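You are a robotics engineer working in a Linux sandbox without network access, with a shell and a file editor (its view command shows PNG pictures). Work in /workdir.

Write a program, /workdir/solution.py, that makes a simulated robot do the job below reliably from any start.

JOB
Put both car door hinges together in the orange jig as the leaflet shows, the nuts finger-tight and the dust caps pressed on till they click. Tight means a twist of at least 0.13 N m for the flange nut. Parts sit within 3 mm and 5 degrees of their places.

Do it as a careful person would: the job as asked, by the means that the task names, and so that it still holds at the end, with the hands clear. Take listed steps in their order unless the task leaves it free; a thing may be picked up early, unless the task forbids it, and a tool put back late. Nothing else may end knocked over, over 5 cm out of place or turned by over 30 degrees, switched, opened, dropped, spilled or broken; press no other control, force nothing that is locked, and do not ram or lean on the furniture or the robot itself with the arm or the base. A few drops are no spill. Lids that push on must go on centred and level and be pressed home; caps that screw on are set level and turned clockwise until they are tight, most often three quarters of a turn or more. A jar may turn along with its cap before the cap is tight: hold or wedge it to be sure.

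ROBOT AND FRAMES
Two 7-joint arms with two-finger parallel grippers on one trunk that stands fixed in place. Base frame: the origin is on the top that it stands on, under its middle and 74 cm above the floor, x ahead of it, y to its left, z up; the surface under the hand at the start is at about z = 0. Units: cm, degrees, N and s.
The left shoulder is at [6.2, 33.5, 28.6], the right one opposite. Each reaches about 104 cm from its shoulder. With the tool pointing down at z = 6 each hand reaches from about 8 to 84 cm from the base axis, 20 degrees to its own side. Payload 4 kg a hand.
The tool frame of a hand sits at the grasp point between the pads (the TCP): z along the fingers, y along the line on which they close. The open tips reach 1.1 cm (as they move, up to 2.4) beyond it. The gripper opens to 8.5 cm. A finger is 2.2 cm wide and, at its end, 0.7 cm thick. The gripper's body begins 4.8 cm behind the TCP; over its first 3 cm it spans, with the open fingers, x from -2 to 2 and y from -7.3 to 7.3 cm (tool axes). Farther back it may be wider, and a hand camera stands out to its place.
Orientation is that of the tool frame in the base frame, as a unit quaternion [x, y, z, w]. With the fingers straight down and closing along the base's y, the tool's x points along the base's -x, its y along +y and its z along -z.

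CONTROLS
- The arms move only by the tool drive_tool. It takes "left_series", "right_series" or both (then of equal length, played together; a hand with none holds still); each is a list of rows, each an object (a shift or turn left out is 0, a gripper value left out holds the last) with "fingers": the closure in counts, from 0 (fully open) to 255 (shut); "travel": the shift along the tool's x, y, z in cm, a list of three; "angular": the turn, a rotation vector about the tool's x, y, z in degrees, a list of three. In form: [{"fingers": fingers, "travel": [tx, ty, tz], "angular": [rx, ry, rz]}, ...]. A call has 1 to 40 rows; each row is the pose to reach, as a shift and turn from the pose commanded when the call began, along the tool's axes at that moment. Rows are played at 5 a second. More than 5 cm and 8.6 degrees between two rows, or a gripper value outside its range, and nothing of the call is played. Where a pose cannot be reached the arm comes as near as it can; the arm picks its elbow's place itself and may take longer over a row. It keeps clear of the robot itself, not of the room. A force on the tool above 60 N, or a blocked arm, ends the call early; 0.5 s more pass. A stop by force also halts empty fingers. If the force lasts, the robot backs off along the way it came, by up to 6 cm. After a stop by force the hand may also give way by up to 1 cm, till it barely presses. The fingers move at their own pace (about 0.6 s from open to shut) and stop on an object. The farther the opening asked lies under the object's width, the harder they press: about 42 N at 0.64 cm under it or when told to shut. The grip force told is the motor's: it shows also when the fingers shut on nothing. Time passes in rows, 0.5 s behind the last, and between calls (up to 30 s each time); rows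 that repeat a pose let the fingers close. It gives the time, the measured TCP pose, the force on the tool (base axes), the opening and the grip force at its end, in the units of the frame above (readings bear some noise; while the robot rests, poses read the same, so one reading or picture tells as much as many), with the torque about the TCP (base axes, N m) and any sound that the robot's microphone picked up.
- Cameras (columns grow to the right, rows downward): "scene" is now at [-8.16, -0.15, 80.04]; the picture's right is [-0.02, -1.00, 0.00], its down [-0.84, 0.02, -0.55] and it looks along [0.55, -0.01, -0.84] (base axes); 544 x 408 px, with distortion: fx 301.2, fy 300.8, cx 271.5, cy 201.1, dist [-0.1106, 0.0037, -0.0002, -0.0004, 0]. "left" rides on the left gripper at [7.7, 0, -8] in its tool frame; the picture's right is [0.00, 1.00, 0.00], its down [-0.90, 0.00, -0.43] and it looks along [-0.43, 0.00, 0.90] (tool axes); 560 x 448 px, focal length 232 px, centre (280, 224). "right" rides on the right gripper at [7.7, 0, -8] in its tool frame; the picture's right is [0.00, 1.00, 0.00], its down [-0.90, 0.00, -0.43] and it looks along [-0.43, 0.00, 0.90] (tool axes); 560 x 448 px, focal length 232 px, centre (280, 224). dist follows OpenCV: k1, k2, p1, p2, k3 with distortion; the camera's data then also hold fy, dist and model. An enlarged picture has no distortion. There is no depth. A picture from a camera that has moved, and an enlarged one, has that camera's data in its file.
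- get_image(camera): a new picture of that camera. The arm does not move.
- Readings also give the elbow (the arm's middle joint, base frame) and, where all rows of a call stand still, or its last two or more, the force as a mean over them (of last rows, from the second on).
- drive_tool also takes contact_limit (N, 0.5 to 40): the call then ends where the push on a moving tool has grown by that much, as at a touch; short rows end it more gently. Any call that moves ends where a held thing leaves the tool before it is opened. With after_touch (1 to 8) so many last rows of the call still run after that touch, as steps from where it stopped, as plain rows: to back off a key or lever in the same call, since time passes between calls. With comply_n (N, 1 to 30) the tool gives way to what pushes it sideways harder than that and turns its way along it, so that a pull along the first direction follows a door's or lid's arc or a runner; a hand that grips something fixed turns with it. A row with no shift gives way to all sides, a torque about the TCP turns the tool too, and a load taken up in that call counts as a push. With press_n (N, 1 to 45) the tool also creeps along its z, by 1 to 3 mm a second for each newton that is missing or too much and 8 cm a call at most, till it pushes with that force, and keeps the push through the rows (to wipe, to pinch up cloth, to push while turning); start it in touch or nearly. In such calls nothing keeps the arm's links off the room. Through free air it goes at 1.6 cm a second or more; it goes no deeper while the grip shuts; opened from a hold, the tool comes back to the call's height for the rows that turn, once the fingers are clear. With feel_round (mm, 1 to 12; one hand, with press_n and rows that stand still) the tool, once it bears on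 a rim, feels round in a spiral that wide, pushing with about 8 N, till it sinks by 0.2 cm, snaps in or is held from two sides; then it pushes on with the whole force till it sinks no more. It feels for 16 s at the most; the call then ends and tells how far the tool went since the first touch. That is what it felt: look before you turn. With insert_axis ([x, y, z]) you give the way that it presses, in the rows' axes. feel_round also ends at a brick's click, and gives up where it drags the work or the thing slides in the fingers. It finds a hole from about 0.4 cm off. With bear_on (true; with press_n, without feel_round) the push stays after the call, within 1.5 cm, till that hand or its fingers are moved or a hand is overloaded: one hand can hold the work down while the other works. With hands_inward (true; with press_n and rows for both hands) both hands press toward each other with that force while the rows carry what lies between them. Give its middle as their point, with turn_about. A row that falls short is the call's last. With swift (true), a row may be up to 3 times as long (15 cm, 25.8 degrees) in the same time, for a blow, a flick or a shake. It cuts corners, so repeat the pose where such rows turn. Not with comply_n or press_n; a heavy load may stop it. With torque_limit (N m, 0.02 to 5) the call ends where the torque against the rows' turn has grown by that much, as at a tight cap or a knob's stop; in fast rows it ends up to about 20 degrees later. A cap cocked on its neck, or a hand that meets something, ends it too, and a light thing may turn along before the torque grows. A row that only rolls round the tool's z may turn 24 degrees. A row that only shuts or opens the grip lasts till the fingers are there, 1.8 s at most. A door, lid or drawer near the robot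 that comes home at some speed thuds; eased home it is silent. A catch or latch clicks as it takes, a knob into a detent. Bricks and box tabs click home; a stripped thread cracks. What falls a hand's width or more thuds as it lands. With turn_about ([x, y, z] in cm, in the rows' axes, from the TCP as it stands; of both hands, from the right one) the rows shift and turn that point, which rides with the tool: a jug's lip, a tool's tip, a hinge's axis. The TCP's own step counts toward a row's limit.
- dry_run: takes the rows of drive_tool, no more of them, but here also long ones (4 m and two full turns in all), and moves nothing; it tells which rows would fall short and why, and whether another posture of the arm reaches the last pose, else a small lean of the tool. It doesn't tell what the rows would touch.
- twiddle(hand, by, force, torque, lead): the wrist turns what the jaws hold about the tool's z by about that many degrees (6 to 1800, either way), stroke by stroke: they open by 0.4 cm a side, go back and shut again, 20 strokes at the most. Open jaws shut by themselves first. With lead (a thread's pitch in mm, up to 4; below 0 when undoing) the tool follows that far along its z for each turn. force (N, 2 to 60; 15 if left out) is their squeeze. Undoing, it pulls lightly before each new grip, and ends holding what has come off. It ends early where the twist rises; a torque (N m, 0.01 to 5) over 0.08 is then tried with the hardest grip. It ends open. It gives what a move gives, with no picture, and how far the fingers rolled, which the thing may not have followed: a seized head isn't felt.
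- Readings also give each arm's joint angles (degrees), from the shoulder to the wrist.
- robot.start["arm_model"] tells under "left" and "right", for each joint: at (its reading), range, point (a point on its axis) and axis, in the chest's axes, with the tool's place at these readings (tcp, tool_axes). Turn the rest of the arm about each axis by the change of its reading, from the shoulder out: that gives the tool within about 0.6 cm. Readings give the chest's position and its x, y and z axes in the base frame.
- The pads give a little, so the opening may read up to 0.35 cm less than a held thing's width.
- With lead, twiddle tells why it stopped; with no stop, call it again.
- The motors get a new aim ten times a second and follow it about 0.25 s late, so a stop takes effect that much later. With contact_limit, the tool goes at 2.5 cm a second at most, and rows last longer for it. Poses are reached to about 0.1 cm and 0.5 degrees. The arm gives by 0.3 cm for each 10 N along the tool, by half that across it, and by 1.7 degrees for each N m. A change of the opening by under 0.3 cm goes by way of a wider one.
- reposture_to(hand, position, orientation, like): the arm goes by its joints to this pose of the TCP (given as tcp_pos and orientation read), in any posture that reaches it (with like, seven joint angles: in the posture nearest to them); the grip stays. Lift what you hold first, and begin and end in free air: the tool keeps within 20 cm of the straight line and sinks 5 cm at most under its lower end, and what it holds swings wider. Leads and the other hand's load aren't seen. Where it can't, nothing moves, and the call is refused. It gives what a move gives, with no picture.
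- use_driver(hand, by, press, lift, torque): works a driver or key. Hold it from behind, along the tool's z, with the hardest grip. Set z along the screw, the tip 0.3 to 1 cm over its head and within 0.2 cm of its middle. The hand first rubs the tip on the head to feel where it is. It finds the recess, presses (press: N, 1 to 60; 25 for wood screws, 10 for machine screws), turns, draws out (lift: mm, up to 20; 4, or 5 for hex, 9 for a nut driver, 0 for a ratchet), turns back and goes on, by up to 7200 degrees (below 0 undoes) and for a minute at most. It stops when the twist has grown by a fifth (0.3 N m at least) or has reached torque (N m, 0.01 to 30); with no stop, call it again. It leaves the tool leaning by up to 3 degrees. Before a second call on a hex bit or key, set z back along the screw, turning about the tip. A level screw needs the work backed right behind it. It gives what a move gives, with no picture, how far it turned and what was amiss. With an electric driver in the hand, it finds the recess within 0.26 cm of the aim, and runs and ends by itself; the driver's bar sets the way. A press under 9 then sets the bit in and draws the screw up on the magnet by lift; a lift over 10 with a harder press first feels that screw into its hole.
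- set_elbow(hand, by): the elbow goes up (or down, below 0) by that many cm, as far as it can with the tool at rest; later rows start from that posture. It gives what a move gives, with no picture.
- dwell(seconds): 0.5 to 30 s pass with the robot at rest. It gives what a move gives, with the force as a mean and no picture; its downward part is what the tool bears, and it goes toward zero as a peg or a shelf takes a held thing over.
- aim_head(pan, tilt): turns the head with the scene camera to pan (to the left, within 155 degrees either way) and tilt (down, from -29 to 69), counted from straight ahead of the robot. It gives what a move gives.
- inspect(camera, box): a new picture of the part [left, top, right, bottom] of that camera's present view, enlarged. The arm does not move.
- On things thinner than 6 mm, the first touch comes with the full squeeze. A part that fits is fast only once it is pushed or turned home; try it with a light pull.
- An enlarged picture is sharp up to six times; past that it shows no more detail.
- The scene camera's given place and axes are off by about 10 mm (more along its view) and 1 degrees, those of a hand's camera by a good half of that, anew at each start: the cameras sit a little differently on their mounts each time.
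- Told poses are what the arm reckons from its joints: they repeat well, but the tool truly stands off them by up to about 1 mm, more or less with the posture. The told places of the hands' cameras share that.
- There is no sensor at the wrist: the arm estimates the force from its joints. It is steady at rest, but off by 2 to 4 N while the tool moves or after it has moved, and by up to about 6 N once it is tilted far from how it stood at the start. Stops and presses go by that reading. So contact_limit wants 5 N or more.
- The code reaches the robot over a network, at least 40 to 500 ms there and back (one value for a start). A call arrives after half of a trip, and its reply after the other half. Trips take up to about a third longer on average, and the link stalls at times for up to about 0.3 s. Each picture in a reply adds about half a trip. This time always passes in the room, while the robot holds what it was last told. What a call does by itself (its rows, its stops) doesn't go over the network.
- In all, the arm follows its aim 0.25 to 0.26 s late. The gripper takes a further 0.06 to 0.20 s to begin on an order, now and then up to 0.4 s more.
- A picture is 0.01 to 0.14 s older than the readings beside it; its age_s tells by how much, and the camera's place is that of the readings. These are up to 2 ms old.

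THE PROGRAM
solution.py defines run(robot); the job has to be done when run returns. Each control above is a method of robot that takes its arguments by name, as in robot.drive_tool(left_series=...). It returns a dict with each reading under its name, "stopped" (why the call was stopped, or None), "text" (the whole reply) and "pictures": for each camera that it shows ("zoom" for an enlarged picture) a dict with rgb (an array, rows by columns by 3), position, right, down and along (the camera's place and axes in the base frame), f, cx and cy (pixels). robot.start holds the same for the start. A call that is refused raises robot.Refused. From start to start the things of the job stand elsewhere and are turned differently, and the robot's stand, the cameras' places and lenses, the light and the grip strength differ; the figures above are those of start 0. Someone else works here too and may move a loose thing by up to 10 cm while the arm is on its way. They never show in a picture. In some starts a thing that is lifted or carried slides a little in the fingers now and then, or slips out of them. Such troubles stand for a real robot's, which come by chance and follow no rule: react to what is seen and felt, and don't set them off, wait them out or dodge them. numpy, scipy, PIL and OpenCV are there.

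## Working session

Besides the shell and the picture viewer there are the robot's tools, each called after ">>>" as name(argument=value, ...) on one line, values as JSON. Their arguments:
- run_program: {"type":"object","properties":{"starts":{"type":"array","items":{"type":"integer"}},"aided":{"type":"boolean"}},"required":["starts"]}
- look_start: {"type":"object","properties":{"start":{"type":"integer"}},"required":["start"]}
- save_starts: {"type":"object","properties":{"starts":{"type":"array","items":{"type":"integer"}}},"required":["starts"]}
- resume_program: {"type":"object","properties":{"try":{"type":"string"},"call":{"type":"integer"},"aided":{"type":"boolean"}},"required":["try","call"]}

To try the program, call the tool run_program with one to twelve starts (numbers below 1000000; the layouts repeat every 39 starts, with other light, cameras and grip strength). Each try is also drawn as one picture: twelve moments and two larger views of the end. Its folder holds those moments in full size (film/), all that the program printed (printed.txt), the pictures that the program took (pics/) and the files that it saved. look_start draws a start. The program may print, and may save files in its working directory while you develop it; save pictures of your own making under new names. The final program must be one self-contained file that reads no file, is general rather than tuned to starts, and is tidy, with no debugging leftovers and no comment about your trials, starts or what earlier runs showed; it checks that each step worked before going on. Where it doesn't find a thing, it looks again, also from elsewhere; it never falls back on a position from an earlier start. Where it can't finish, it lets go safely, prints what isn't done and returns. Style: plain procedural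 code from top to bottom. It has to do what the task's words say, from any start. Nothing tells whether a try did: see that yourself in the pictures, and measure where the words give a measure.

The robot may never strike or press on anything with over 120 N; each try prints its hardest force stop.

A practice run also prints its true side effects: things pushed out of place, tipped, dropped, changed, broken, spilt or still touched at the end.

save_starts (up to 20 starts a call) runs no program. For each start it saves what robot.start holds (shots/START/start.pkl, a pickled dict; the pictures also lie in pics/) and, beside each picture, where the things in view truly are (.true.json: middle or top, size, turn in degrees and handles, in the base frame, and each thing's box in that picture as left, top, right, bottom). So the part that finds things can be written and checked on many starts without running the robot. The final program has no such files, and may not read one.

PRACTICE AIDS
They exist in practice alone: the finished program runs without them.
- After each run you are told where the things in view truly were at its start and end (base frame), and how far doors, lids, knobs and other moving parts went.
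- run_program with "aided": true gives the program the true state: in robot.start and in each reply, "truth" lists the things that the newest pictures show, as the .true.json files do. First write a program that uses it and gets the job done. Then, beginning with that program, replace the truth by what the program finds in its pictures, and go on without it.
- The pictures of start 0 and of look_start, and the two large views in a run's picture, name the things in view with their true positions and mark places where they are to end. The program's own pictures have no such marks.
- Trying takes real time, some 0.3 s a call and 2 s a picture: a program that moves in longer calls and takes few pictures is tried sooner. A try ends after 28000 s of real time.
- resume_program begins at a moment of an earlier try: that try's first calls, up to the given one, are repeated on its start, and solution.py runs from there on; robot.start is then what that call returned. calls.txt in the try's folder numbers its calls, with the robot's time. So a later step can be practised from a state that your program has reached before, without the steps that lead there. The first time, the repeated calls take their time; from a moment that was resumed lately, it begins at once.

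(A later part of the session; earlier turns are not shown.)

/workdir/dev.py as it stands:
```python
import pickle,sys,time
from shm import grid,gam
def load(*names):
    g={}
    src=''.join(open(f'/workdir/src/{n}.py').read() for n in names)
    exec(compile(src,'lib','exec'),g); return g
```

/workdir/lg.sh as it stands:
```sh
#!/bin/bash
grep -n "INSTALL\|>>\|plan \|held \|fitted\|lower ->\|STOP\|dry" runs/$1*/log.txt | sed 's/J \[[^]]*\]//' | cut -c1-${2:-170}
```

>>> run_program(starts=[138,143,134,123], aided=true)

```text
start 138: the program ran to its end; ended at 1182 s after 511 calls; force stops 0; side effects: none; picture: runs/020_start138/film.png
truly, at the start (base frame, cm): body leaf middle [44.3, 40.3, 2.2], turned -165.0 degrees; blue dotted door leaf middle [36.3, 12.1, 2.0], turned -139.0 degrees; flanged bush middle [17.5, 39.6, 2.0], turned 110.0 degrees; flanged bush middle [19.4, 34.5, 2.0], turned 110.0 degrees; body leaf middle [35.9, -42.4, 2.2], turned 69.0 degrees; yellow dotted door leaf middle [34.5, -14.2, 2.0], turned -134.0 degrees; flanged bush middle [30.4, -28.3, 2.0], turned 110.0 degrees; flanged bush middle [32.3, -33.3, 2.0], turned 110.0 degrees; flange nut middle [25.4, 38.3, 1.3], turned 5.0 degrees; dust cap middle [20.2, 18.4, 0.8], turned -129.0 degrees; flange nut middle [37.3, -3.0, 0.5], turned 117.0 degrees; dust cap middle [12.5, -6.7, 0.8], turned -133.0 degrees; leaflet middle [55.6, 7.6, 13.3], turned -88.0 degrees; peg board middle [21.0, 38.0, 1.1], turned -70.0 degrees; peg board middle [33.9, -29.9, 1.1], turned -70.0 degrees
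truly, at the end (base frame, cm): body leaf middle [29.5, 10.0, 4.4], turned -90.0 degrees; blue dotted door leaf middle [27.2, 11.5, 5.6], turned -89.0 degrees; flanged bush middle [28.8, 10.0, 4.9], turned 136.0 degrees; body leaf middle [29.5, 0.0, 4.4], turned -90.0 degrees; yellow dotted door leaf middle [27.3, -1.4, 5.6], turned -89.0 degrees; flanged bush middle [28.8, 0.1, 4.9], turned 106.0 degrees; flange nut middle [28.8, 10.0, 5.9], turned 12.0 degrees; dust cap middle [28.8, 0.0, 6.5], turned 148.0 degrees; dust cap middle [28.8, 10.0, 6.5], turned -57.0 degrees
968 Trying anew: the fingers closed to 2.72 cm on the cap.
1020 Trying anew: no grasp of the cap held up to a second look.
1177 Both hinges are together.
end 1182.0 real 1475

start 143: the program ran to its end; ended at 1028 s after 355 calls; force stops 0; side effects: none; picture: runs/020_start143/film.png
truly, at the start (base frame, cm): body leaf middle [35.9, 7.3, 2.2], turned 42.0 degrees; blue dotted door leaf middle [23.9, 31.7, 2.0], turned -176.0 degrees; flanged bush middle [27.2, 20.8, 2.0], turned 87.0 degrees; flanged bush middle [26.9, 15.4, 2.0], turned 87.0 degrees; body leaf middle [10.3, -18.0, 2.2], turned -98.0 degrees; yellow dotted door leaf middle [26.7, -28.7, 2.0], turned 158.0 degrees; flanged bush middle [19.9, -42.0, 2.0], turned 61.0 degrees; flange nut middle [17.8, 11.0, 0.5], turned 150.0 degrees; dust cap middle [33.6, 18.4, 1.6], turned 93.0 degrees; flange nut middle [31.4, -1.6, 0.5], turned -144.0 degrees; dust cap middle [17.4, -20.5, 1.3], turned -8.0 degrees; leaflet middle [52.9, -21.3, 13.3], turned -81.0 degrees; peg board middle [29.7, 17.9, 1.1], turned -93.0 degrees
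truly, at the end (base frame, cm): body leaf middle [24.5, -5.0, 4.4], turned -90.0 degrees; blue dotted door leaf middle [22.3, -3.5, 5.6], turned -89.0 degrees; flanged bush middle [23.8, -5.0, 3.7], turned 30.0 degrees; flanged bush middle [23.8, -4.9, 4.9], turned 132.0 degrees; body leaf middle [24.4, -15.0, 4.4], turned -90.0 degrees; yellow dotted door leaf middle [22.3, -16.4, 5.6], turned -89.0 degrees; flanged bush middle [23.8, -14.9, 4.9], turned 19.0 degrees; flange nut middle [23.8, -15.0, 5.9], turned 85.0 degrees; dust cap middle [23.8, -5.0, 6.5], turned 93.0 degrees; flange nut middle [23.8, -5.0, 5.9], turned -152.0 degrees; dust cap middle [23.8, -15.0, 6.5], turned -70.0 degrees
1022 Both hinges are together.
end 1028.1 real 1275

start 134: the program ran to its end; ended at 2751 s after 1229 calls; force stops 0; side effects: none; picture: runs/020_start134/film.png
truly, at the start (base frame, cm): body leaf middle [19.3, 20.9, 2.2], turned -69.0 degrees; blue dotted door leaf middle [42.5, 21.1, 2.0], turned -23.0 degrees; flanged bush middle [26.6, 25.0, 2.0], turned 93.0 degrees; flanged bush middle [26.9, 19.6, 2.0], turned 93.0 degrees; body leaf middle [40.2, -36.9, 2.2], turned 2.0 degrees; yellow dotted door leaf middle [42.9, -0.7, 2.0], turned 57.0 degrees; flanged bush middle [20.8, -26.7, 2.0], turned 112.0 degrees; flanged bush middle [22.8, -31.7, 2.0], turned 112.0 degrees; flange nut middle [25.0, 37.6, 0.5], turned 139.0 degrees; dust cap middle [37.1, 8.1, 0.8], turned 68.0 degrees; flange nut middle [42.6, -14.7, 0.5], turned -136.0 degrees; dust cap middle [23.6, -6.0, 1.8], turned -178.0 degrees; leaflet middle [61.1, 1.9, 13.3], turned -94.0 degrees; peg board middle [29.5, 22.4, 1.1], turned -87.0 degrees; peg board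 middle [24.4, -28.2, 1.1], turned -68.0 degrees
truly, at the end (base frame, cm): body leaf middle [29.5, 5.0, 4.4], turned -90.0 degrees; blue dotted door leaf middle [42.5, 21.1, 2.0], turned -23.0 degrees; flanged bush middle [28.8, 5.0, 3.7], turned 120.0 degrees; flanged bush middle [26.9, 19.6, 2.0], turned 93.0 degrees; body leaf middle [29.4, -5.0, 4.4], turned -90.0 degrees; yellow dotted door leaf middle [42.9, -0.7, 2.0], turned 57.0 degrees; flanged bush middle [38.9, -6.3, 0.5], turned 137.0 degrees; flanged bush middle [22.7, -31.7, 2.0], turned 112.0 degrees; flange nut middle [25.0, 37.6, 0.5], turned 139.0 degrees; dust cap middle [37.1, 8.1, 0.8], turned 68.0 degrees; flange nut middle [42.6, -14.7, 0.5], turned -136.0 degrees; dust cap middle [37.5, -23.9, 0.8], turned -178.0 degrees
215 Trying anew: the fingers closed to 2.4 cm on the bush.
232 Trying anew: the fingers closed to 2.35 cm on the bush.
249 Trying anew: the fingers closed to 2.29 cm on the bush.
265 Trying anew: the fingers closed to 2.29 cm on the bush.
636 Trying anew: the bush does not come to stand the right way up.
678 Trying anew: the bush is not where it was.
1032 Trying anew: the bush does not come to stand the right way up.
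1375 Trying anew: the bush does not come to stand the right way up.
1709 Trying anew: the bush does not come to stand the right way up.
2045 Trying anew: the bush does not come to stand the right way up.
2382 Trying anew: the bush does not come to stand the right way up.
2741 Trying anew: the bush does not come to stand the right way up.
2743 Stopped: the bush could not be fitted. Not done: right lower bush, left door leaf, right door leaf, left upper bush, right upper bush, left flange nut, right flange nut, left dust cap, right dust cap
end 2750.6 real 3263

start 123: the program ran to its end; ended at 1028 s after 388 calls; force stops 0; side effects: none; picture: runs/020_start123/film.png
truly, at the start (base frame, cm): body leaf middle [41.4, -44.1, 2.2], turned -174.0 degrees; flanged bush middle [21.4, -41.4, 2.0], turned -105.0 degrees; body leaf middle [33.6, -15.0, 2.2], turned -54.0 degrees; yellow dotted door leaf middle [14.7, -24.0, 2.0], turned -170.0 degrees; flanged bush middle [30.4, 22.1, 2.0], turned -106.0 degrees; flanged bush middle [31.9, 27.3, 2.0], turned -106.0 degrees; flange nut middle [16.5, -31.4, 0.5], turned 92.0 degrees; dust cap middle [43.3, -17.1, 0.8], turned -111.0 degrees; flange nut middle [8.8, -8.5, 0.5], turned 55.0 degrees; dust cap middle [0.0, 16.6, 0.8], turned 37.0 degrees; peg board middle [18.1, -43.3, 1.1], turned 75.0 degrees
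truly, at the end (base frame, cm): body leaf middle [20.6, -5.0, 4.4], turned 90.0 degrees; blue dotted door leaf middle [22.8, -16.5, 5.6], turned 90.0 degrees; body leaf middle [20.6, -15.0, 4.4], turned 90.0 degrees; yellow dotted door leaf middle [22.8, -3.6, 5.6], turned 91.0 degrees; flanged bush middle [21.2, -5.1, 3.7], turned -166.0 degrees; flanged bush middle [21.2, -5.0, 4.9], turned -153.0 degrees; dust cap middle [21.2, -15.0, 6.5], turned -111.0 degrees; dust cap middle [21.2, -5.0, 6.5], turned -8.0 degrees
496 Trying anew: the fingers closed to 0.0 cm on the nut.
1023 Both hinges are together.
end 1027.8 real 1278
```

```bash
cd /workdir && ./lg.sh 020_start134 150 | grep -v "lower -> -\?0\.[01]" | sed -n '14,62p'; grep -n "VIEW" runs/020_start134/log.txt | sed -n '15,34p' | cut -c1-60
```

```text
99: 218 167.2 INSTALL bush -1 call 92
100: 219 167.2   plan bush [26.61, 24.86, 1.55] h-87 l0 right cost 1.0 w1.58 g2.48 tilt 0/0 True
104: 223 170.7   plan bush [26.51, 24.97, 1.55] h-87 l0 right cost 0.6 w1.58 g2.48 tilt 0/0 True
112: 238 181.7   held  [0.03, 0.0, 0.07] [-0.0, -0.0, 0.0] trim 0.05
123: 253 191.6   fitted bush [0.01, -0.0, -0.01] lean 0.0 s 0.74
124: 253 191.6 INSTALL bush 1 call 111
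125: 253 191.6   plan bush [20.48, -26.66, 0.77] h-0 l0 left cost 2.7 w1.58 g2.48 tilt 0/0 True
131: 271 205.4   plan bush [20.6, -26.58, 0.77] h-0 l0 left cost 0.5 w1.58 g2.48 tilt 0/0 True
137: 281 215.3 >> Trying anew: the fingers closed to 2.4 cm on the bush.
139: 283 217.1   plan bush [20.6, -26.58, 0.77] h-0 l0 left cost 4.8 w1.58 g2.48 tilt 0/0 True
143: 290 222.4   plan bush [20.65, -26.49, 0.77] h-0 l0 left cost 4.5 w1.58 g2.48 tilt 0/0 True
149: 300 232.0 >> Trying anew: the fingers closed to 2.35 cm on the bush.
151: 302 233.8   plan bush [20.65, -26.49, 0.77] h-0 l0 left cost 8.8 w1.58 g2.48 tilt 0/0 True
155: 309 239.1   plan bush [20.68, -26.4, 0.77] h-0 l0 left cost 8.6 w1.58 g2.48 tilt 0/0 True
161: 318 248.8 >> Trying anew: the fingers closed to 2.29 cm on the bush.
163: 319 250.6   plan bush [20.68, -26.4, 0.77] h-0 l0 left cost 13.2 w1.58 g2.48 tilt 0/0 True
167: 327 255.8   plan bush [20.73, -26.39, 0.77] h0 l0 left cost 12.9 w1.58 g2.48 tilt 0/0 True
173: 335 265.2 >> Trying anew: the fingers closed to 2.29 cm on the bush.
175: 337 267.1   plan bush [20.73, -26.39, 0.77] h0 l0 left cost 17.6 w1.58 g2.48 tilt 0/0 True
179: 349 273.1   plan bush [20.63, -26.6, 1.8] h-0 l180 right cost 19.4 w2.38 g3.28 tilt 50/40 False
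185: 371 291.3   plan bush [20.15, -26.62, 1.8] h-0 l180 right cost 17.5 w2.38 g3.28 tilt 50/40 False
196: 401 317.9   plan bush [42.82, 12.23, 1.2] h130 l90 right cost 7.3 w2.38 g3.28 tilt 0/0 False
202: 411 321.4   plan bush [40.85, 12.91, -0.0] h0 l0 right cost 0.6 w1.58 g2.48 tilt 0/0 True
206: 421 327.4   plan bush [41.17, 12.74, 1.03] h-0 l180 right cost 17.4 w2.38 g3.28 tilt 50/40 False
210: 435 336.7   plan bush [41.24, 12.63, 1.03] h-0 l180 right cost 16.9 w2.38 g3.28 tilt 50/40 False
221: 463 360.7   plan bush [15.58, 0.29, 1.2] h150 l90 right cost 8.8 w2.38 g3.28 tilt 20/20 False
225: 471 364.1   plan bush [14.74, -1.66, 1.03] h-0 l180 right cost 19.2 w2.38 g3.28 tilt 50/40 False
236: 504 388.9   plan bush [39.61, -8.49, 1.2] h30 l90 right cost 8.2 w2.38 g3.28 tilt 10/10 False
242: 515 392.5   plan bush [38.72, -6.4, 0.0] h0 l0 right cost 0.5 w1.58 g2.48 tilt 0/0 True
246: 527 399.0   plan bush [38.69, -6.31, 1.03] h0 l180 right cost 18.6 w2.38 g3.28 tilt 40/50 False
250: 547 409.4   plan bush [38.6, -6.42, 1.03] h-0 l180 right cost 17.7 w2.38 g3.28 tilt 40/50 False
261: 579 439.2   plan bush [42.82, 12.23, 1.2] h-120 l90 right cost 7.7 w2.38 g3.28 tilt 0/0 False
265: 590 442.9   plan bush [44.53, 11.29, 1.03] h-0 l180 right cost 17.3 w2.38 g3.28 tilt 50/40 False
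269: 602 451.1   plan bush [44.58, 11.19, 1.03] h-0 l180 right cost 16.8 w2.38 g3.28 tilt 50/40 False
280: 631 475.8   plan bush [15.58, 0.29, 1.2] h150 l90 right cost 8.8 w2.38 g3.28 tilt 20/20 False
284: 640 479.2   plan bush [14.97, -1.64, 1.03] h-0 l180 right cost 18.1 w2.38 g3.28 tilt 50/40 False
295: 669 503.9   plan bush [42.82, 12.23, 1.2] h-120 l90 right cost 7.6 w2.38 g3.28 tilt 0/0 False
299: 680 508.1   plan bush [44.49, 11.17, 1.03] h0 l180 right cost 17.3 w2.38 g3.28 tilt 50/40 False
303: 693 518.2   plan bush [44.57, 11.03, 1.03] h-0 l180 right cost 16.8 w2.38 g3.28 tilt 50/40 False
314: 719 542.5   plan bush [15.58, 0.29, 1.2] h150 l90 right cost 8.8 w2.38 g3.28 tilt 20/20 False
318: 728 546.3   plan bush [14.9, -1.84, 1.03] h-0 l180 right cost 18.0 w2.38 g3.28 tilt 50/40 False
329: 754 569.9   plan bush [42.82, 12.23, 1.2] h-120 l90 right cost 7.6 w2.38 g3.28 tilt 0/0 False
333: 763 573.4   plan bush [44.32, 11.51, 1.03] h0 l180 right cost 17.3 w2.38 g3.28 tilt 50/40 False
337: 775 582.7   plan bush [44.42, 11.37, 1.03] h-0 l180 right cost 16.8 w2.38 g3.28 tilt 50/40 False
348: 795 607.9   plan bush [15.58, 0.29, 1.2] h150 l90 right cost 8.8 w2.38 g3.28 tilt 20/20 False
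352: 803 611.2   plan bush [14.71, -1.57, 1.03] h-0 l180 right cost 18.0 w2.38 g3.28 tilt 50/40 False
363: 821 636.0 >> Trying anew: the bush does not come to stand the right way up.
365: 823 637.8   plan bush [42.82, 12.23, 1.2] h-120 l90 right cost 7.6 w2.38 g3.28 tilt 0/0 False
369: 831 641.5   plan bush [44.48, 11.02, 1.03] h-0 l180 right cost 17.3 w2.38 g3.28 tilt 50/40 False
79: 187 145.6 VIEW 14 call 76 look_again right 18
88: 204 157.6 VIEW 15 call 84 insert right 14
97: 218 167.2 VIEW 16 call 92 confirm right 14
102: 223 170.7 VIEW 17 call 95 look_again right 18
111: 238 181.7 VIEW 18 call 103 insert right 9
121: 253 191.6 VIEW 19 call 111 confirm right 14
129: 269 205.4 VIEW 20 call 117 look_again left 18
141: 289 222.4 VIEW 21 call 126 look_again left 18
153: 308 239.1 VIEW 22 call 135 look_again left 18
165: 325 255.8 VIEW 23 call 144 look_again left 18
177: 343 273.1 VIEW 24 call 153 look_again left 18
183: 365 291.3 VIEW 25 call 159 look_again right 18
198: 405 321.4 VIEW 26 call 172 look_again right 18
200: 408 321.4 VIEW 27 call 173 look_again right 60
204: 415 327.4 VIEW 28 call 176 look_again right 18
208: 430 336.7 VIEW 29 call 179 look_again right 18
223: 467 364.1 VIEW 30 call 192 look_again right 18
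238: 509 392.5 VIEW 31 call 205 look_again right 18
240: 513 392.5 VIEW 32 call 206 look_again right 60
244: 520 399.0 VIEW 33 call 209 look_again right 18
```

```bash
cd /workdir && export OMP_NUM_THREADS=1 OPENBLAS_NUM_THREADS=1 && grep -n "VIEW\|scan:" runs/020_start134/log.txt | sed -n '1,16p' | cut -c1-200; python3 t_view.py n 020_start134:20 020_start134:25 020_start134:26 020_start134:28 020_start134:30 020_start134:33
```

```text
6:  31  28.6 VIEW 0 call 11 calibrate left 50
8:  36  33.5 VIEW 1 call 14 calibrate left 37
10:  43  38.9 VIEW 2 call 17 calibrate left 37
14:  57  51.8 VIEW 3 call 23 calibrate right 50
16:  63  55.2 VIEW 4 call 26 calibrate right 37
18:  68  60.6 VIEW 5 call 29 calibrate right 37
19:  73  60.6   scan: yellow0.64 cap0.89 cap0.87 nut0.63 odd [[25.0, 20.0, -0.0]]
20:  75  60.6   scan: yellow0.64 nut0.63 cap0.88 cap0.86 odd [[25.0, 20.0, -0.0], [29.0, 18.0, 0.0]]
21:  77  60.6   scan: nut0.63 yellow0.66 body0.63 cap0.90 cap0.88 odd [[25.0, 20.0, -0.0], [29.0, 18.0, 0.0], [25.0, 19.0, 0.0]]
22:  78  60.6   scan: body0.63 yellow0.61 cap0.80 nut0.55 cap0.81 odd [[25.0, 20.0, -0.0], [25.0, 19.0, 0.0], [29.0, 18.0, 0.0]]
23:  81  60.6   scan: body0.63 yellow0.55 cap0.86 nut0.54 cap0.82 odd [[25.0, 20.0, -0.0], [25.0, 19.0, 0.0], [29.0, 18.0, 0.0]]
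24:  83  60.6   scan: body0.63 yellow0.55 nut0.54 cap0.68 cap0.82 odd [[25.0, 20.0, -0.0], [25.0, 19.0, 0.0], [30.0, 22.0, 0.0]]
26:  93  73.3 VIEW 6 call 32 search right 60
27:  97  73.3   scan: body0.69 yellow0.64 board0.72 bush0.62 bush0.66 board0.52 blue0.50 yellow0.49 bush0.67 cap0.83 cap0.81 nut0.60 odd [[23.0, -32.0, 0.0]]
29: 104  80.5 VIEW 7 call 35 search right 60
30: 105  80.5   scan: yellow0.64 board0.52 bush0.67 cap0.81 nut0.60 body0.65 board0.76 blue0.50 bush0.69 bush0.70 cap0.81 nut0.59 odd [[23.0, -32.0, 0.0]]
```

View /tmp/m.png

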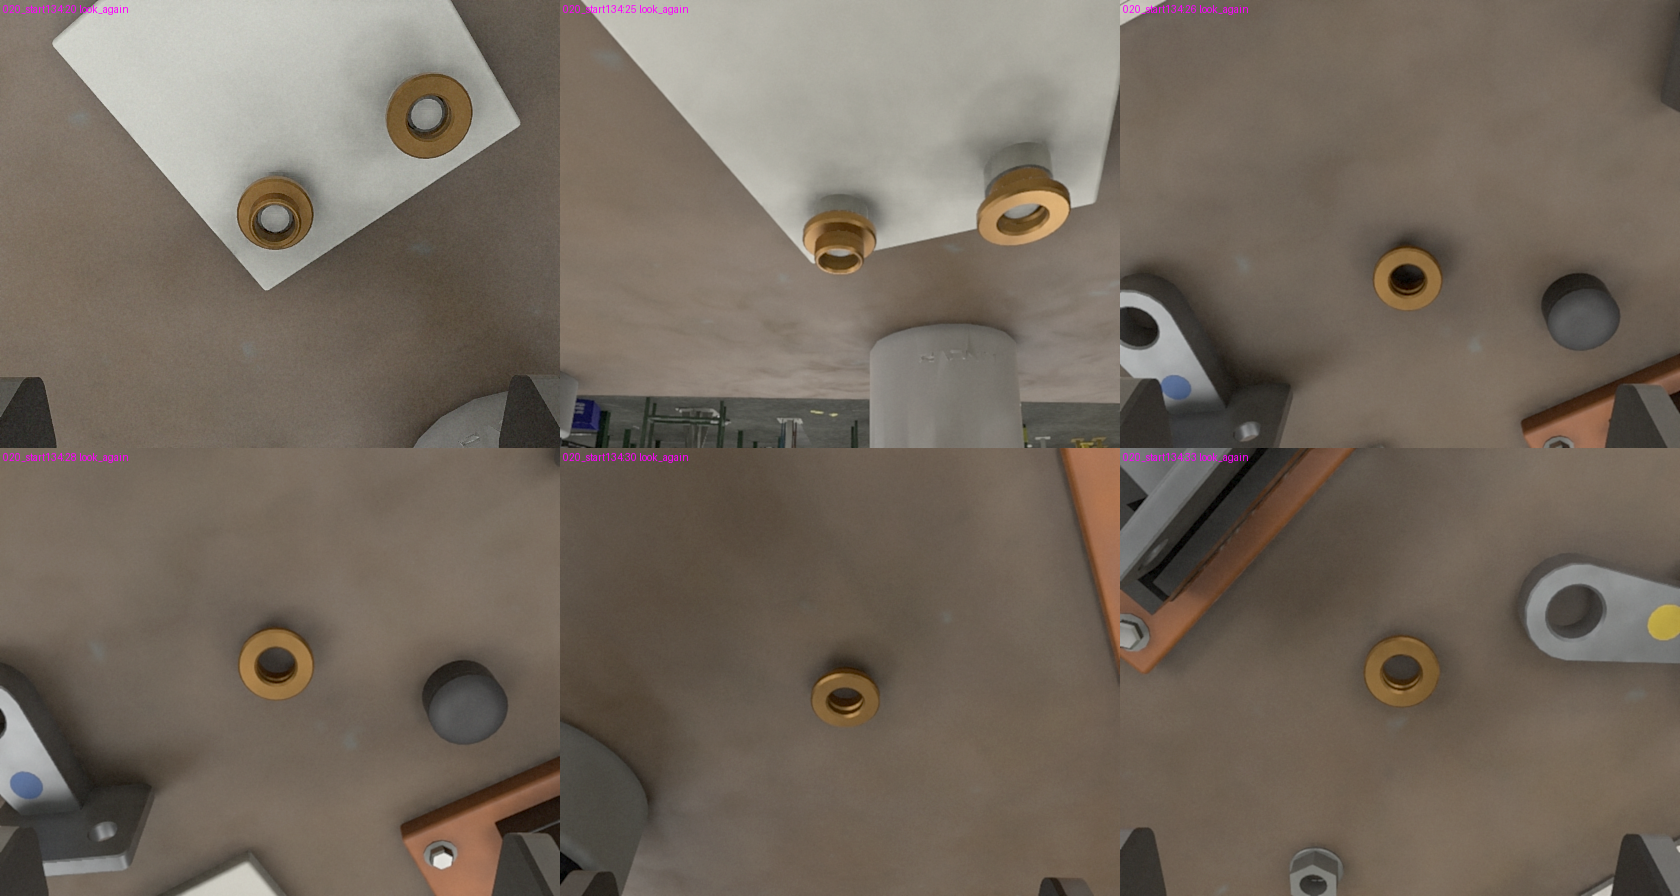

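```bash
cd /workdir && ./lg.sh 020_start138 150 | grep -v "lower -> -\?0\.[01]" | tail -42; ./lg.sh 020_start123 150 | grep -B6 -A4 "closed to"
```

```text
410:1169 902.5   lower -> 0.4 [-0.01, -0.01]
416:1178 908.1   fitted cap [0.11, 0.31, -0.0] lean 0.1 s 0.61
427:1194 924.9   plan cap [35.37, -15.0, 0.0] h30 l0 left cost 0.6 w2.49 g3.39 tilt 0/0 True
431:1196 926.5   plan cap [35.12, -14.93, -0.0] h0 l0 left cost 0.6 w2.49 g3.39 tilt 0/0 True
439:1208 937.8   held  [-0.09, -0.0, 0.07] [0.0, -0.0, 0.0] trim 0.02
451:1223 949.5 INSTALL cap 1 call 377
452:1223 949.5   plan cap [47.81, -25.69, 1.25] h49 l90 right cost 16.5 w2.49 g3.39 tilt 30/60 False
457:1231 959.1   plan cap [47.69, -25.67, 0.0] h-0 l0 right cost 1.0 w2.49 g3.39 tilt 0/0 True
463:1237 968.3 >> Trying anew: the fingers closed to 2.72 cm on the cap.
465:1239 970.0   plan cap [47.69, -25.67, 0.0] h-0 l0 right cost 4.8 w2.49 g3.39 tilt 0/0 True
469:1242 972.3   plan cap [48.12, -25.7, 1.21] h-148 l89 right cost 16.0 w2.49 g3.39 tilt 30/59 False
473:1247 976.8   plan cap [48.1, -25.55, 0.0] h-0 l0 right cost 5.0 w2.49 g3.39 tilt 0/0 True
477:1252 981.9   plan cap [48.08, -25.75, 1.2] h-148 l89 right cost 15.8 w2.49 g3.39 tilt 30/59 False
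481:1258 987.4   plan cap [48.12, -25.57, 0.0] h-0 l0 right cost 5.0 w2.49 g3.39 tilt 0/0 True
485:1264 993.0   plan cap [48.08, -25.75, 1.21] h-149 l88 right cost 15.8 w2.49 g3.39 tilt 30/58 False
489:1270 998.9   plan cap [48.11, -25.56, 0.0] h-0 l0 right cost 5.0 w2.49 g3.39 tilt 0/0 True
493:1276 1004.0   plan cap [48.07, -25.74, 1.2] h-148 l89 right cost 15.8 w2.49 g3.39 tilt 30/59 False
497:1281 1009.4   plan cap [48.12, -25.56, 0.0] h-0 l0 right cost 5.0 w2.49 g3.39 tilt 0/0 True
501:1287 1014.6   plan cap [48.09, -25.73, 1.21] h-148 l88 right cost 15.8 w2.49 g3.39 tilt 30/58 False
505:1292 1020.0 >> Trying anew: no grasp of the cap held up to a second look.
507:1293 1022.0   plan cap [48.11, -25.53, 0.0] h-0 l0 right cost 5.0 w2.49 g3.39 tilt 0/0 True
511:1298 1026.1   plan cap [48.11, -25.74, 1.2] h-148 l89 right cost 15.8 w2.49 g3.39 tilt 30/59 False
515:1304 1031.1   plan cap [48.12, -25.55, 0.0] h-0 l0 right cost 5.0 w2.49 g3.39 tilt 0/0 True
519:1310 1036.6   plan cap [48.1, -25.75, 1.21] h-148 l89 right cost 15.8 w2.49 g3.39 tilt 30/59 False
523:1315 1042.4   plan cap [48.1, -25.55, 0.0] h-0 l0 right cost 5.0 w2.49 g3.39 tilt 0/0 True
527:1320 1047.5   plan cap [48.11, -25.75, 1.2] h-148 l89 right cost 15.9 w2.49 g3.39 tilt 30/59 False
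531:1326 1052.8   plan cap [48.17, -25.65, 1.29] h-148 l95 right cost 6.9 w2.49 g3.39 tilt 20/15 False
542:1342 1070.0   plan cap [35.37, -15.83, 1.25] h180 l90 right cost 13.1 w2.49 g3.39 tilt 40/50 False
548:1349 1072.8   plan cap [35.62, -13.41, 0.0] h-0 l0 right cost 1.1 w2.49 g3.39 tilt 0/0 True
552:1357 1077.9   plan cap [35.59, -12.99, 1.65] h0 l180 right cost 14.3 w2.49 g3.39 tilt 50/40 False
556:1369 1085.1   plan cap [35.58, -13.08, 1.65] h0 l180 right cost 13.8 w2.49 g3.39 tilt 50/40 False
567:1398 1111.0   plan cap [32.55, 26.58, 1.25] h-60 l90 left cost 15.1 w2.49 g3.39 tilt 40/50 False
572:1409 1121.3   plan cap [32.37, 26.48, 1.29] h118 l95 left cost 14.2 w2.49 g3.39 tilt 40/55 False
583:1430 1143.6   plan cap [47.4, -24.97, 0.0] h90 l0 left cost 3.1 w2.49 g3.39 tilt 0/0 True
587:1433 1146.5   plan cap [47.18, -24.97, -0.0] h0 l0 left cost 2.1 w2.49 g3.39 tilt 0/0 True
595:1444 1158.0   held  [-0.09, -0.0, 0.07] [0.0, 0.0, -0.0] trim 0.03
599:1449 1162.4 drive l 10 {'contact_limit': 8} [28.79, 0.12, 9.18] F [1.0, -2.0, 1.0] g 2.45  STOP stopped in row 9 (left hand): the force on the too
600:1449 1162.4   lower -> 0.42 [-0.02, 0.01]
604:1453 1165.2   held  [-0.0, -0.0, 0.07] [0.0, 0.0, -0.0] trim 0.01
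608:1459 1169.8 drive l 10 {'contact_limit': 8} [28.89, 0.03, 9.15] F [1.0, 0.0, 1.0] g 2.45  STOP stopped in row 10 (left hand): the force on the too
609:1459 1169.8   lower -> 0.32 [0.06, -0.03]
616:1472 1177.4 >> Both hinges are together.
300: 613 468.7   lower -> 0.19 [-0.02, -0.02]
306: 620 473.2   fitted bush [0.0, -0.01, 0.0] lean 0.1 s 0.69
307: 620 473.2 INSTALL nut -1 call 264
308: 621 473.2   plan nut [8.55, -8.56, -0.0] h14 l0 left cost 6.7 w1.96 g2.86 tilt 0/0 True
314: 635 486.9   plan nut [8.86, -8.59, 0.0] h26 l0 left cost 0.5 w1.7 g2.6 tilt 0/0 True
317: 642 493.8   lower -> -0.01 [-0.0, -0.04]
320: 644 496.3 >> Trying anew: the fingers closed to 0.0 cm on the nut.
322: 646 498.2   plan nut [8.86, -8.59, 0.0] h26 l0 left cost 6.4 w1.7 g2.6 tilt 0/0 True
328: 653 499.9   plan nut [14.44, -4.89, 0.0] h15 l0 left cost 1.2 w1.7 g2.6 tilt 0/0 True
332: 661 506.6   plan nut [14.38, -4.82, -0.0] h20 l0 left cost 6.0 w1.96 g2.86 tilt 0/0 True
336: 671 514.8   plan nut [14.55, -4.69, 0.0] h20 l0 left cost 3.1 w1.7 g2.6 tilt 0/0 True
```

```bash
cd /workdir && ls && wc -l src/*.py && cat src/a_base.py src/b_forms.py
```

```text
__pycache__
build.py
calib0.py
col.py
dev.py
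fitdims.py
fitdims2.py
fitdims3.py
fitdims4.py
jigs.pkl
kin.py
lg.sh
lib0.py
lib1.py
mk.sh
mkexp.py
mont.py
pics
runs
shm.py
shots
solution.py
src
src_v1
src_v2
start0
t.py
t0.py
t_fit.py
t_jig.py
t_plan.py
t_scan.py
t_shade.py
t_view.py
tri.py
wall.py
   131 src/a_base.py
    77 src/b_forms.py
   177 src/c_vision.py
    51 src/d_find.py
   340 src/e_arm.py
    86 src/f_setup.py
   265 src/g_scan.py
   199 src/h_plan.py
   379 src/i_do.py
    38 src/x_collect.py
    74 src/x_dev.py
    20 src/x_exp.py
    29 src/x_track.py
  1866 total
from functools import lru_cache

import cv2
import numpy as np
from scipy import ndimage
from scipy.optimize import least_squares
from scipy.spatial import ConvexHull
from scipy.spatial.transform import Rotation


# ---------------------------------------------------------------- poses (4 x 4 matrices; cm and degrees)

def shift(x=0.0, y=0.0, z=0.0):
    pose = np.eye(4)
    pose[:3, 3] = x, y, z
    return pose


def turn(x=0.0, y=0.0, z=0.0):
    pose = np.eye(4)
    pose[:3, :3] = cv2.Rodrigues(np.radians([float(x), float(y), float(z)]))[0]
    return pose


def nudge(six):
    return shift(*six[:3]) @ turn(*six[3:])


def inv(pose):
    back = np.eye(4)
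    back[:3, :3] = pose[:3, :3].T
    back[:3, 3] = -pose[:3, :3].T @ pose[:3, 3]
    return back


def carry(pose, points):
    return np.asarray(points, float) @ pose[:3, :3].T + pose[:3, 3]


def rotvec(pose):
    return Rotation.from_matrix(pose[:3, :3]).as_rotvec(degrees=True)


def heading(pose):
    return np.degrees(np.arctan2(pose[1, 0], pose[0, 0]))


def lean(pose):
    return np.degrees(np.arccos(np.clip(pose[2, 2], -1, 1)))


def wrap(angle, period=360.0):
    return (angle + period / 2) % period - period / 2


def norm(vector):
    return np.linalg.norm(vector, axis=-1)


# ---------------------------------------------------------------- shapes: convex solids and lines on them

def solid(points):
    """A convex solid as its face planes and its edges (two ends and the two face normals)."""
    points = np.asarray(points, float)
    hull = ConvexHull(points)
    edges = []
    for i, others in enumerate(hull.neighbors):
        for j in others[others > i]:
            if hull.equations[i, :3] @ hull.equations[j, :3] < 0.9999:
                a, b = np.intersect1d(hull.simplices[i], hull.simplices[j])
                edges.append([points[a], points[b], hull.equations[i, :3], hull.equations[j, :3]])
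    return np.unique(hull.equations.round(4), axis=0), np.array(edges)


def line_loop(points, normal):
    """A closed line on a surface that faces along normal: a marking or the rim of a hole."""
    points = np.asarray(points, float)
    return None, np.array([[a, b, normal, normal] for a, b in zip(points, np.roll(points, -1, axis=0))], float)


def circle(radius, x=0.0, y=0.0, sides=24):
    angles = np.arange(sides) * 2 * np.pi / sides
    return [(x + radius * np.cos(a), y + radius * np.sin(a)) for a in angles]


def ring(radius, z, x=0.0, y=0.0, up=1):
    return line_loop([(u, v, z) for u, v in circle(radius, x, y)], (0, 0, up))


def prism(outline, z0, z1):
    return solid([(x, y, z) for x, y in outline for z in (z0, z1)])


def box(x0, x1, y0, y1, z0, z1):
    return prism([(x0, y0), (x1, y0), (x1, y1), (x0, y1)], z0, z1)


def lathe(*profile, x=0.0, y=0.0):
    return solid([(u, v, z) for radius, z in profile for u, v in circle(radius, x, y)])


def shape(pieces, step=0.15):
    """Joins pieces into a shape with points sampled along all of its edges."""
    rows = []
    for planes, edges in pieces:
        for a, b, n1, n2 in edges:
            count = max(1, int(round(norm(b - a) / step)))
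            crisp = planes is None or n1 @ n2 < 0.8
            rows += [[*(a + (b - a) * (k + 0.5) / count), *((b - a) / norm(b - a)), *n1, *n2, crisp] for k in range(count)]
    rows = np.array(rows)
    corners = [np.unique(edges[:, :2].reshape(-1, 3), axis=0) for planes, edges in pieces if planes is not None]
    return dict(points=rows[:, :3], along=rows[:, 3:6], n1=rows[:, 6:9], n2=rows[:, 9:12], crisp=rows[:, 12] > 0, step=step,
                solids=[planes for planes, _ in pieces if planes is not None], corners=corners, hull=np.concatenate(corners),
                balls=np.array([[*points.mean(0), norm(points - points.mean(0)).max()] for points in corners]))


def hidden(form, points, eye, swell=-0.02):
    """Tells which of the points the shape hides from the eye, all in the shape's frame."""
    blocked = np.zeros(len(points), bool)
    sights, centres = points - eye, form['balls'][:, :3] - eye
    along = np.clip(sights @ centres.T / norm(sights)[:, None], 0, norm(sights)[:, None])
    passed = norm(centres) ** 2 - 2 * along * (sights @ centres.T) / norm(sights)[:, None] + along ** 2
    for k in np.flatnonzero((passed < (form['balls'][:, 3] + 2 * abs(swell)) ** 2).any(0)):
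        planes = form['solids'][k]
        depth = swell - planes[:, :3] @ points.T - planes[:, 3:]
        rate = -planes[:, :3] @ sights.T
        at = depth / np.where(np.abs(rate) < 1e-9, 1e-9, rate)
        enter = np.where(rate <= -1e-9, at, 0).max(0)
        leave = np.where(rate > -1e-9, at, 1).min(0)
        blocked |= np.maximum(enter, 0) < np.minimum(leave, 1)
    return blocked


# ---------------------------------------------------------------- the things of the job

def body_leaf():
    """Origin: the foot of the pin. The plate stands on the +y side."""
    plate = solid([(s * x, y, z) for s in (-1, 1) for y in (2.18, 2.76)
                   for x, z in ((3.0, 0), (3.16, 0.16), (3.16, 3.48), (3.0, 3.64))])
    lug = prism([p for p in circle(1.44) if p[1] < 0.01] + [(-1.67, 2.18), (1.67, 2.18)], 0, 1.05)
    holes = [line_loop([(x + u, y, 2.445 + v) for u, v in circle(0.44)], (0, facing, 0))
             for x in (-2.09, 2.09) for y, facing in ((2.18, -1), (2.76, 1))]
    return shape([plate, lug, lathe((0.59, 1.05), (0.59, 3.2)), lathe((0.49, 3.2), (0.49, 4.31), (0.4, 4.43)), *holes])


def door_leaf(side):
    """Origin: the foot of the bore. The plate stands on the given side in x."""
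    plate = solid([(side * x, y, z) for x in (3.77, 4.37) for y, z in
                   ((-4.39, 0), (-4.55, 0.16), (-4.55, 3.88), (-4.39, 4.04), (0.61, 0), (0.77, 0.16), (0.77, 3.88), (0.61, 4.04))])
    arm = prism(circle(1.446) + [(side * 3.77, -2.38), (side * 3.77, -0.255)], 0, 1.47)
    holes = [line_loop([(side * x, y + u, 2.5 + v) for u, v in circle(0.45)], (side * facing, 0, 0))
             for y in (-3.52, -0.23) for x, facing in ((3.77, -1), (4.37, 1))]
    return shape([plate, arm, ring(0.896, 1.47), ring(0.896, 0, up=-1), ring(0.55, 1.49, side * 2.576, -0.794), *holes])


def jig_plate():
    """Origin: on the table between the two dots. x runs from LEFT to RIGHT, y toward the nests."""
    label = line_loop([(-4.577, -0.652, 1.06), (4.577, -0.652, 1.06), (4.577, 0.652, 1.06), (-4.577, 0.652, 1.06)], (0, 0, 1))
    pieces = [box(-12.05, 12.05, -1.93, 7.715, 0, 1.02), label]
    blocks = ((1.01, 8.92, 1.6, 6.925, 1.02, 2.216), (1.045, 1.58, 4.83, 6.89, 2.216, 3.52), (8.24, 8.89, 4.83, 6.89, 2.216, 3.52),
              (1.78, 2.886, 4.83, 5.34, 2.216, 3.52), (7.05, 8.16, 4.83, 5.34, 2.216, 3.52), (1.78, 8.16, 6.39, 6.89, 2.216, 3.52),
              (7.98, 10.13, -1.27, 1.49, 1.02, 2.21), (8.0, 8.506, -1.2, 0.5, 2.21, 4.6), (9.585, 10.08, -1.2, 0.5, 2.21, 4.6),
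              (8.71, 9.39, -1.2, 1.49, 2.21, 3.58))
    for side in (-1, 1):
        pieces += [box(side * x0, side * x1, *rest) for x0, x1, *rest in blocks]
        pieces += [ring(0.7, 1.06, side * 6.157)] + [lathe((0.6, 1.02), (0.6, 1.11), (0.42, 1.5), x=side * 11.145, y=y) for y in (2.384, 6.564)]
    return shape(pieces, 0.25)


def peg_board():
    """Of the pegs only the tops count as edges, since bushes may hide the rest."""
    plate = box(-4.95, 4.95, -5.07, 5.25, 0, 0.77)
    whole = shape([plate] + [lathe((r, z0), (r, z1), x=x, y=y) for x, y in PEGS for r, z0, z1 in ((0.85, 0.77, 1.55), (0.55, 1.55, 2.1))])
    return shape([plate] + [ring(0.55, 2.1, x, y) for x, y in PEGS], 0.3) | {key: whole[key] for key in ('solids', 'corners', 'hull', 'balls')}


def gripper(gap):
    """The open gripper in its tool frame, as boxes."""
    tip, inner = fingertip(gap), gap / 2
    pieces = [box(2.8, 9.0, -1.9, 1.9, -12, -7.2), box(-3.9, 3.9, -4.3, 4.3, -15, -7.5)]
    for s in (-1, 1):
        pieces += [box(-1.1, 1.1, s * inner, s * (inner + 0.7), tip - 3.8, tip),
                   box(-1.1, 1.1, s * (inner + 0.7), s * (inner + 1.35), tip - 3.8, tip - 0.7),
                   solid([(x, s * y, z) for x in (-1.9, 1.9) for y, z in
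                          ((inner + 0.4, tip - 3.3), (inner + 1.5, tip - 3.0), (inner + 3.6, tip - 4.7), (7.3, -7), (7.3, -9), (0.5, -9))])]
    return pieces


def fingertip(gap):
    """How far the fingertips reach beyond the TCP at this opening."""
    return np.sqrt(32.66 - (gap / 2 - 0.58) ** 2) - 3.315


PEGS = ((-2.72, -2.67), (2.72, -2.67))
FORMS = dict(
    body=body_leaf(), blue=door_leaf(-1), yellow=door_leaf(1), jig=jig_plate(), board=peg_board(),
    bush=shape([lathe((1.13, 0), (1.2, 0.07), (1.2, 0.33), (1.13, 0.4)), lathe((0.8, 0.4), (0.8, 0.97), (0.74, 1.03)),
                ring(0.68, 1.03), ring(0.68, 0, up=-1)], 0.1),
    nut=shape([lathe((1.0, 0), (1.04, 0.04), (1.04, 0.17), (1.0, 0.21)), prism(circle(0.98, sides=6), 0.21, 1.02),
               ring(0.526, 1.02), ring(0.526, 0, up=-1)], 0.1),
    cap=shape([lathe((1.245, 0), (1.245, 1.28), (1.1, 1.48), (0.8, 1.58), (0.3, 1.65)), ring(1.07, 0, up=-1)], 0.1),
    tip=shape([lathe((0.49, 3.9), (0.49, 4.31), (0.4, 4.43))], 0.05),
    leaflet=shape([solid([(x, y, z) for x in (-21, 21) for y, z in ((-9.3, 0), (-9.1, 0), (5.3, 26.5), (5.5, 26.4))]),
                   box(-21, 21, -9.1, 9.7, 0, 0.2)], 0.8),
    post=shape([lathe((4.9, 0), (4.9, 9)), box(-9.5, 8.3, -2.5, 2.5, 9, 12.3),
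                solid([(u, v, z) for x, z in ((-6, 12), (-10, 72)) for u, v in circle(3, x, sides=8)])], 2),
    wall=shape([box(-150, 150, 0, 40, 0, 150)], 99),
    base=shape([lathe((5.0, 0), (5.0, 22), (6.5, 24), (6.5, 34))], 2))
```

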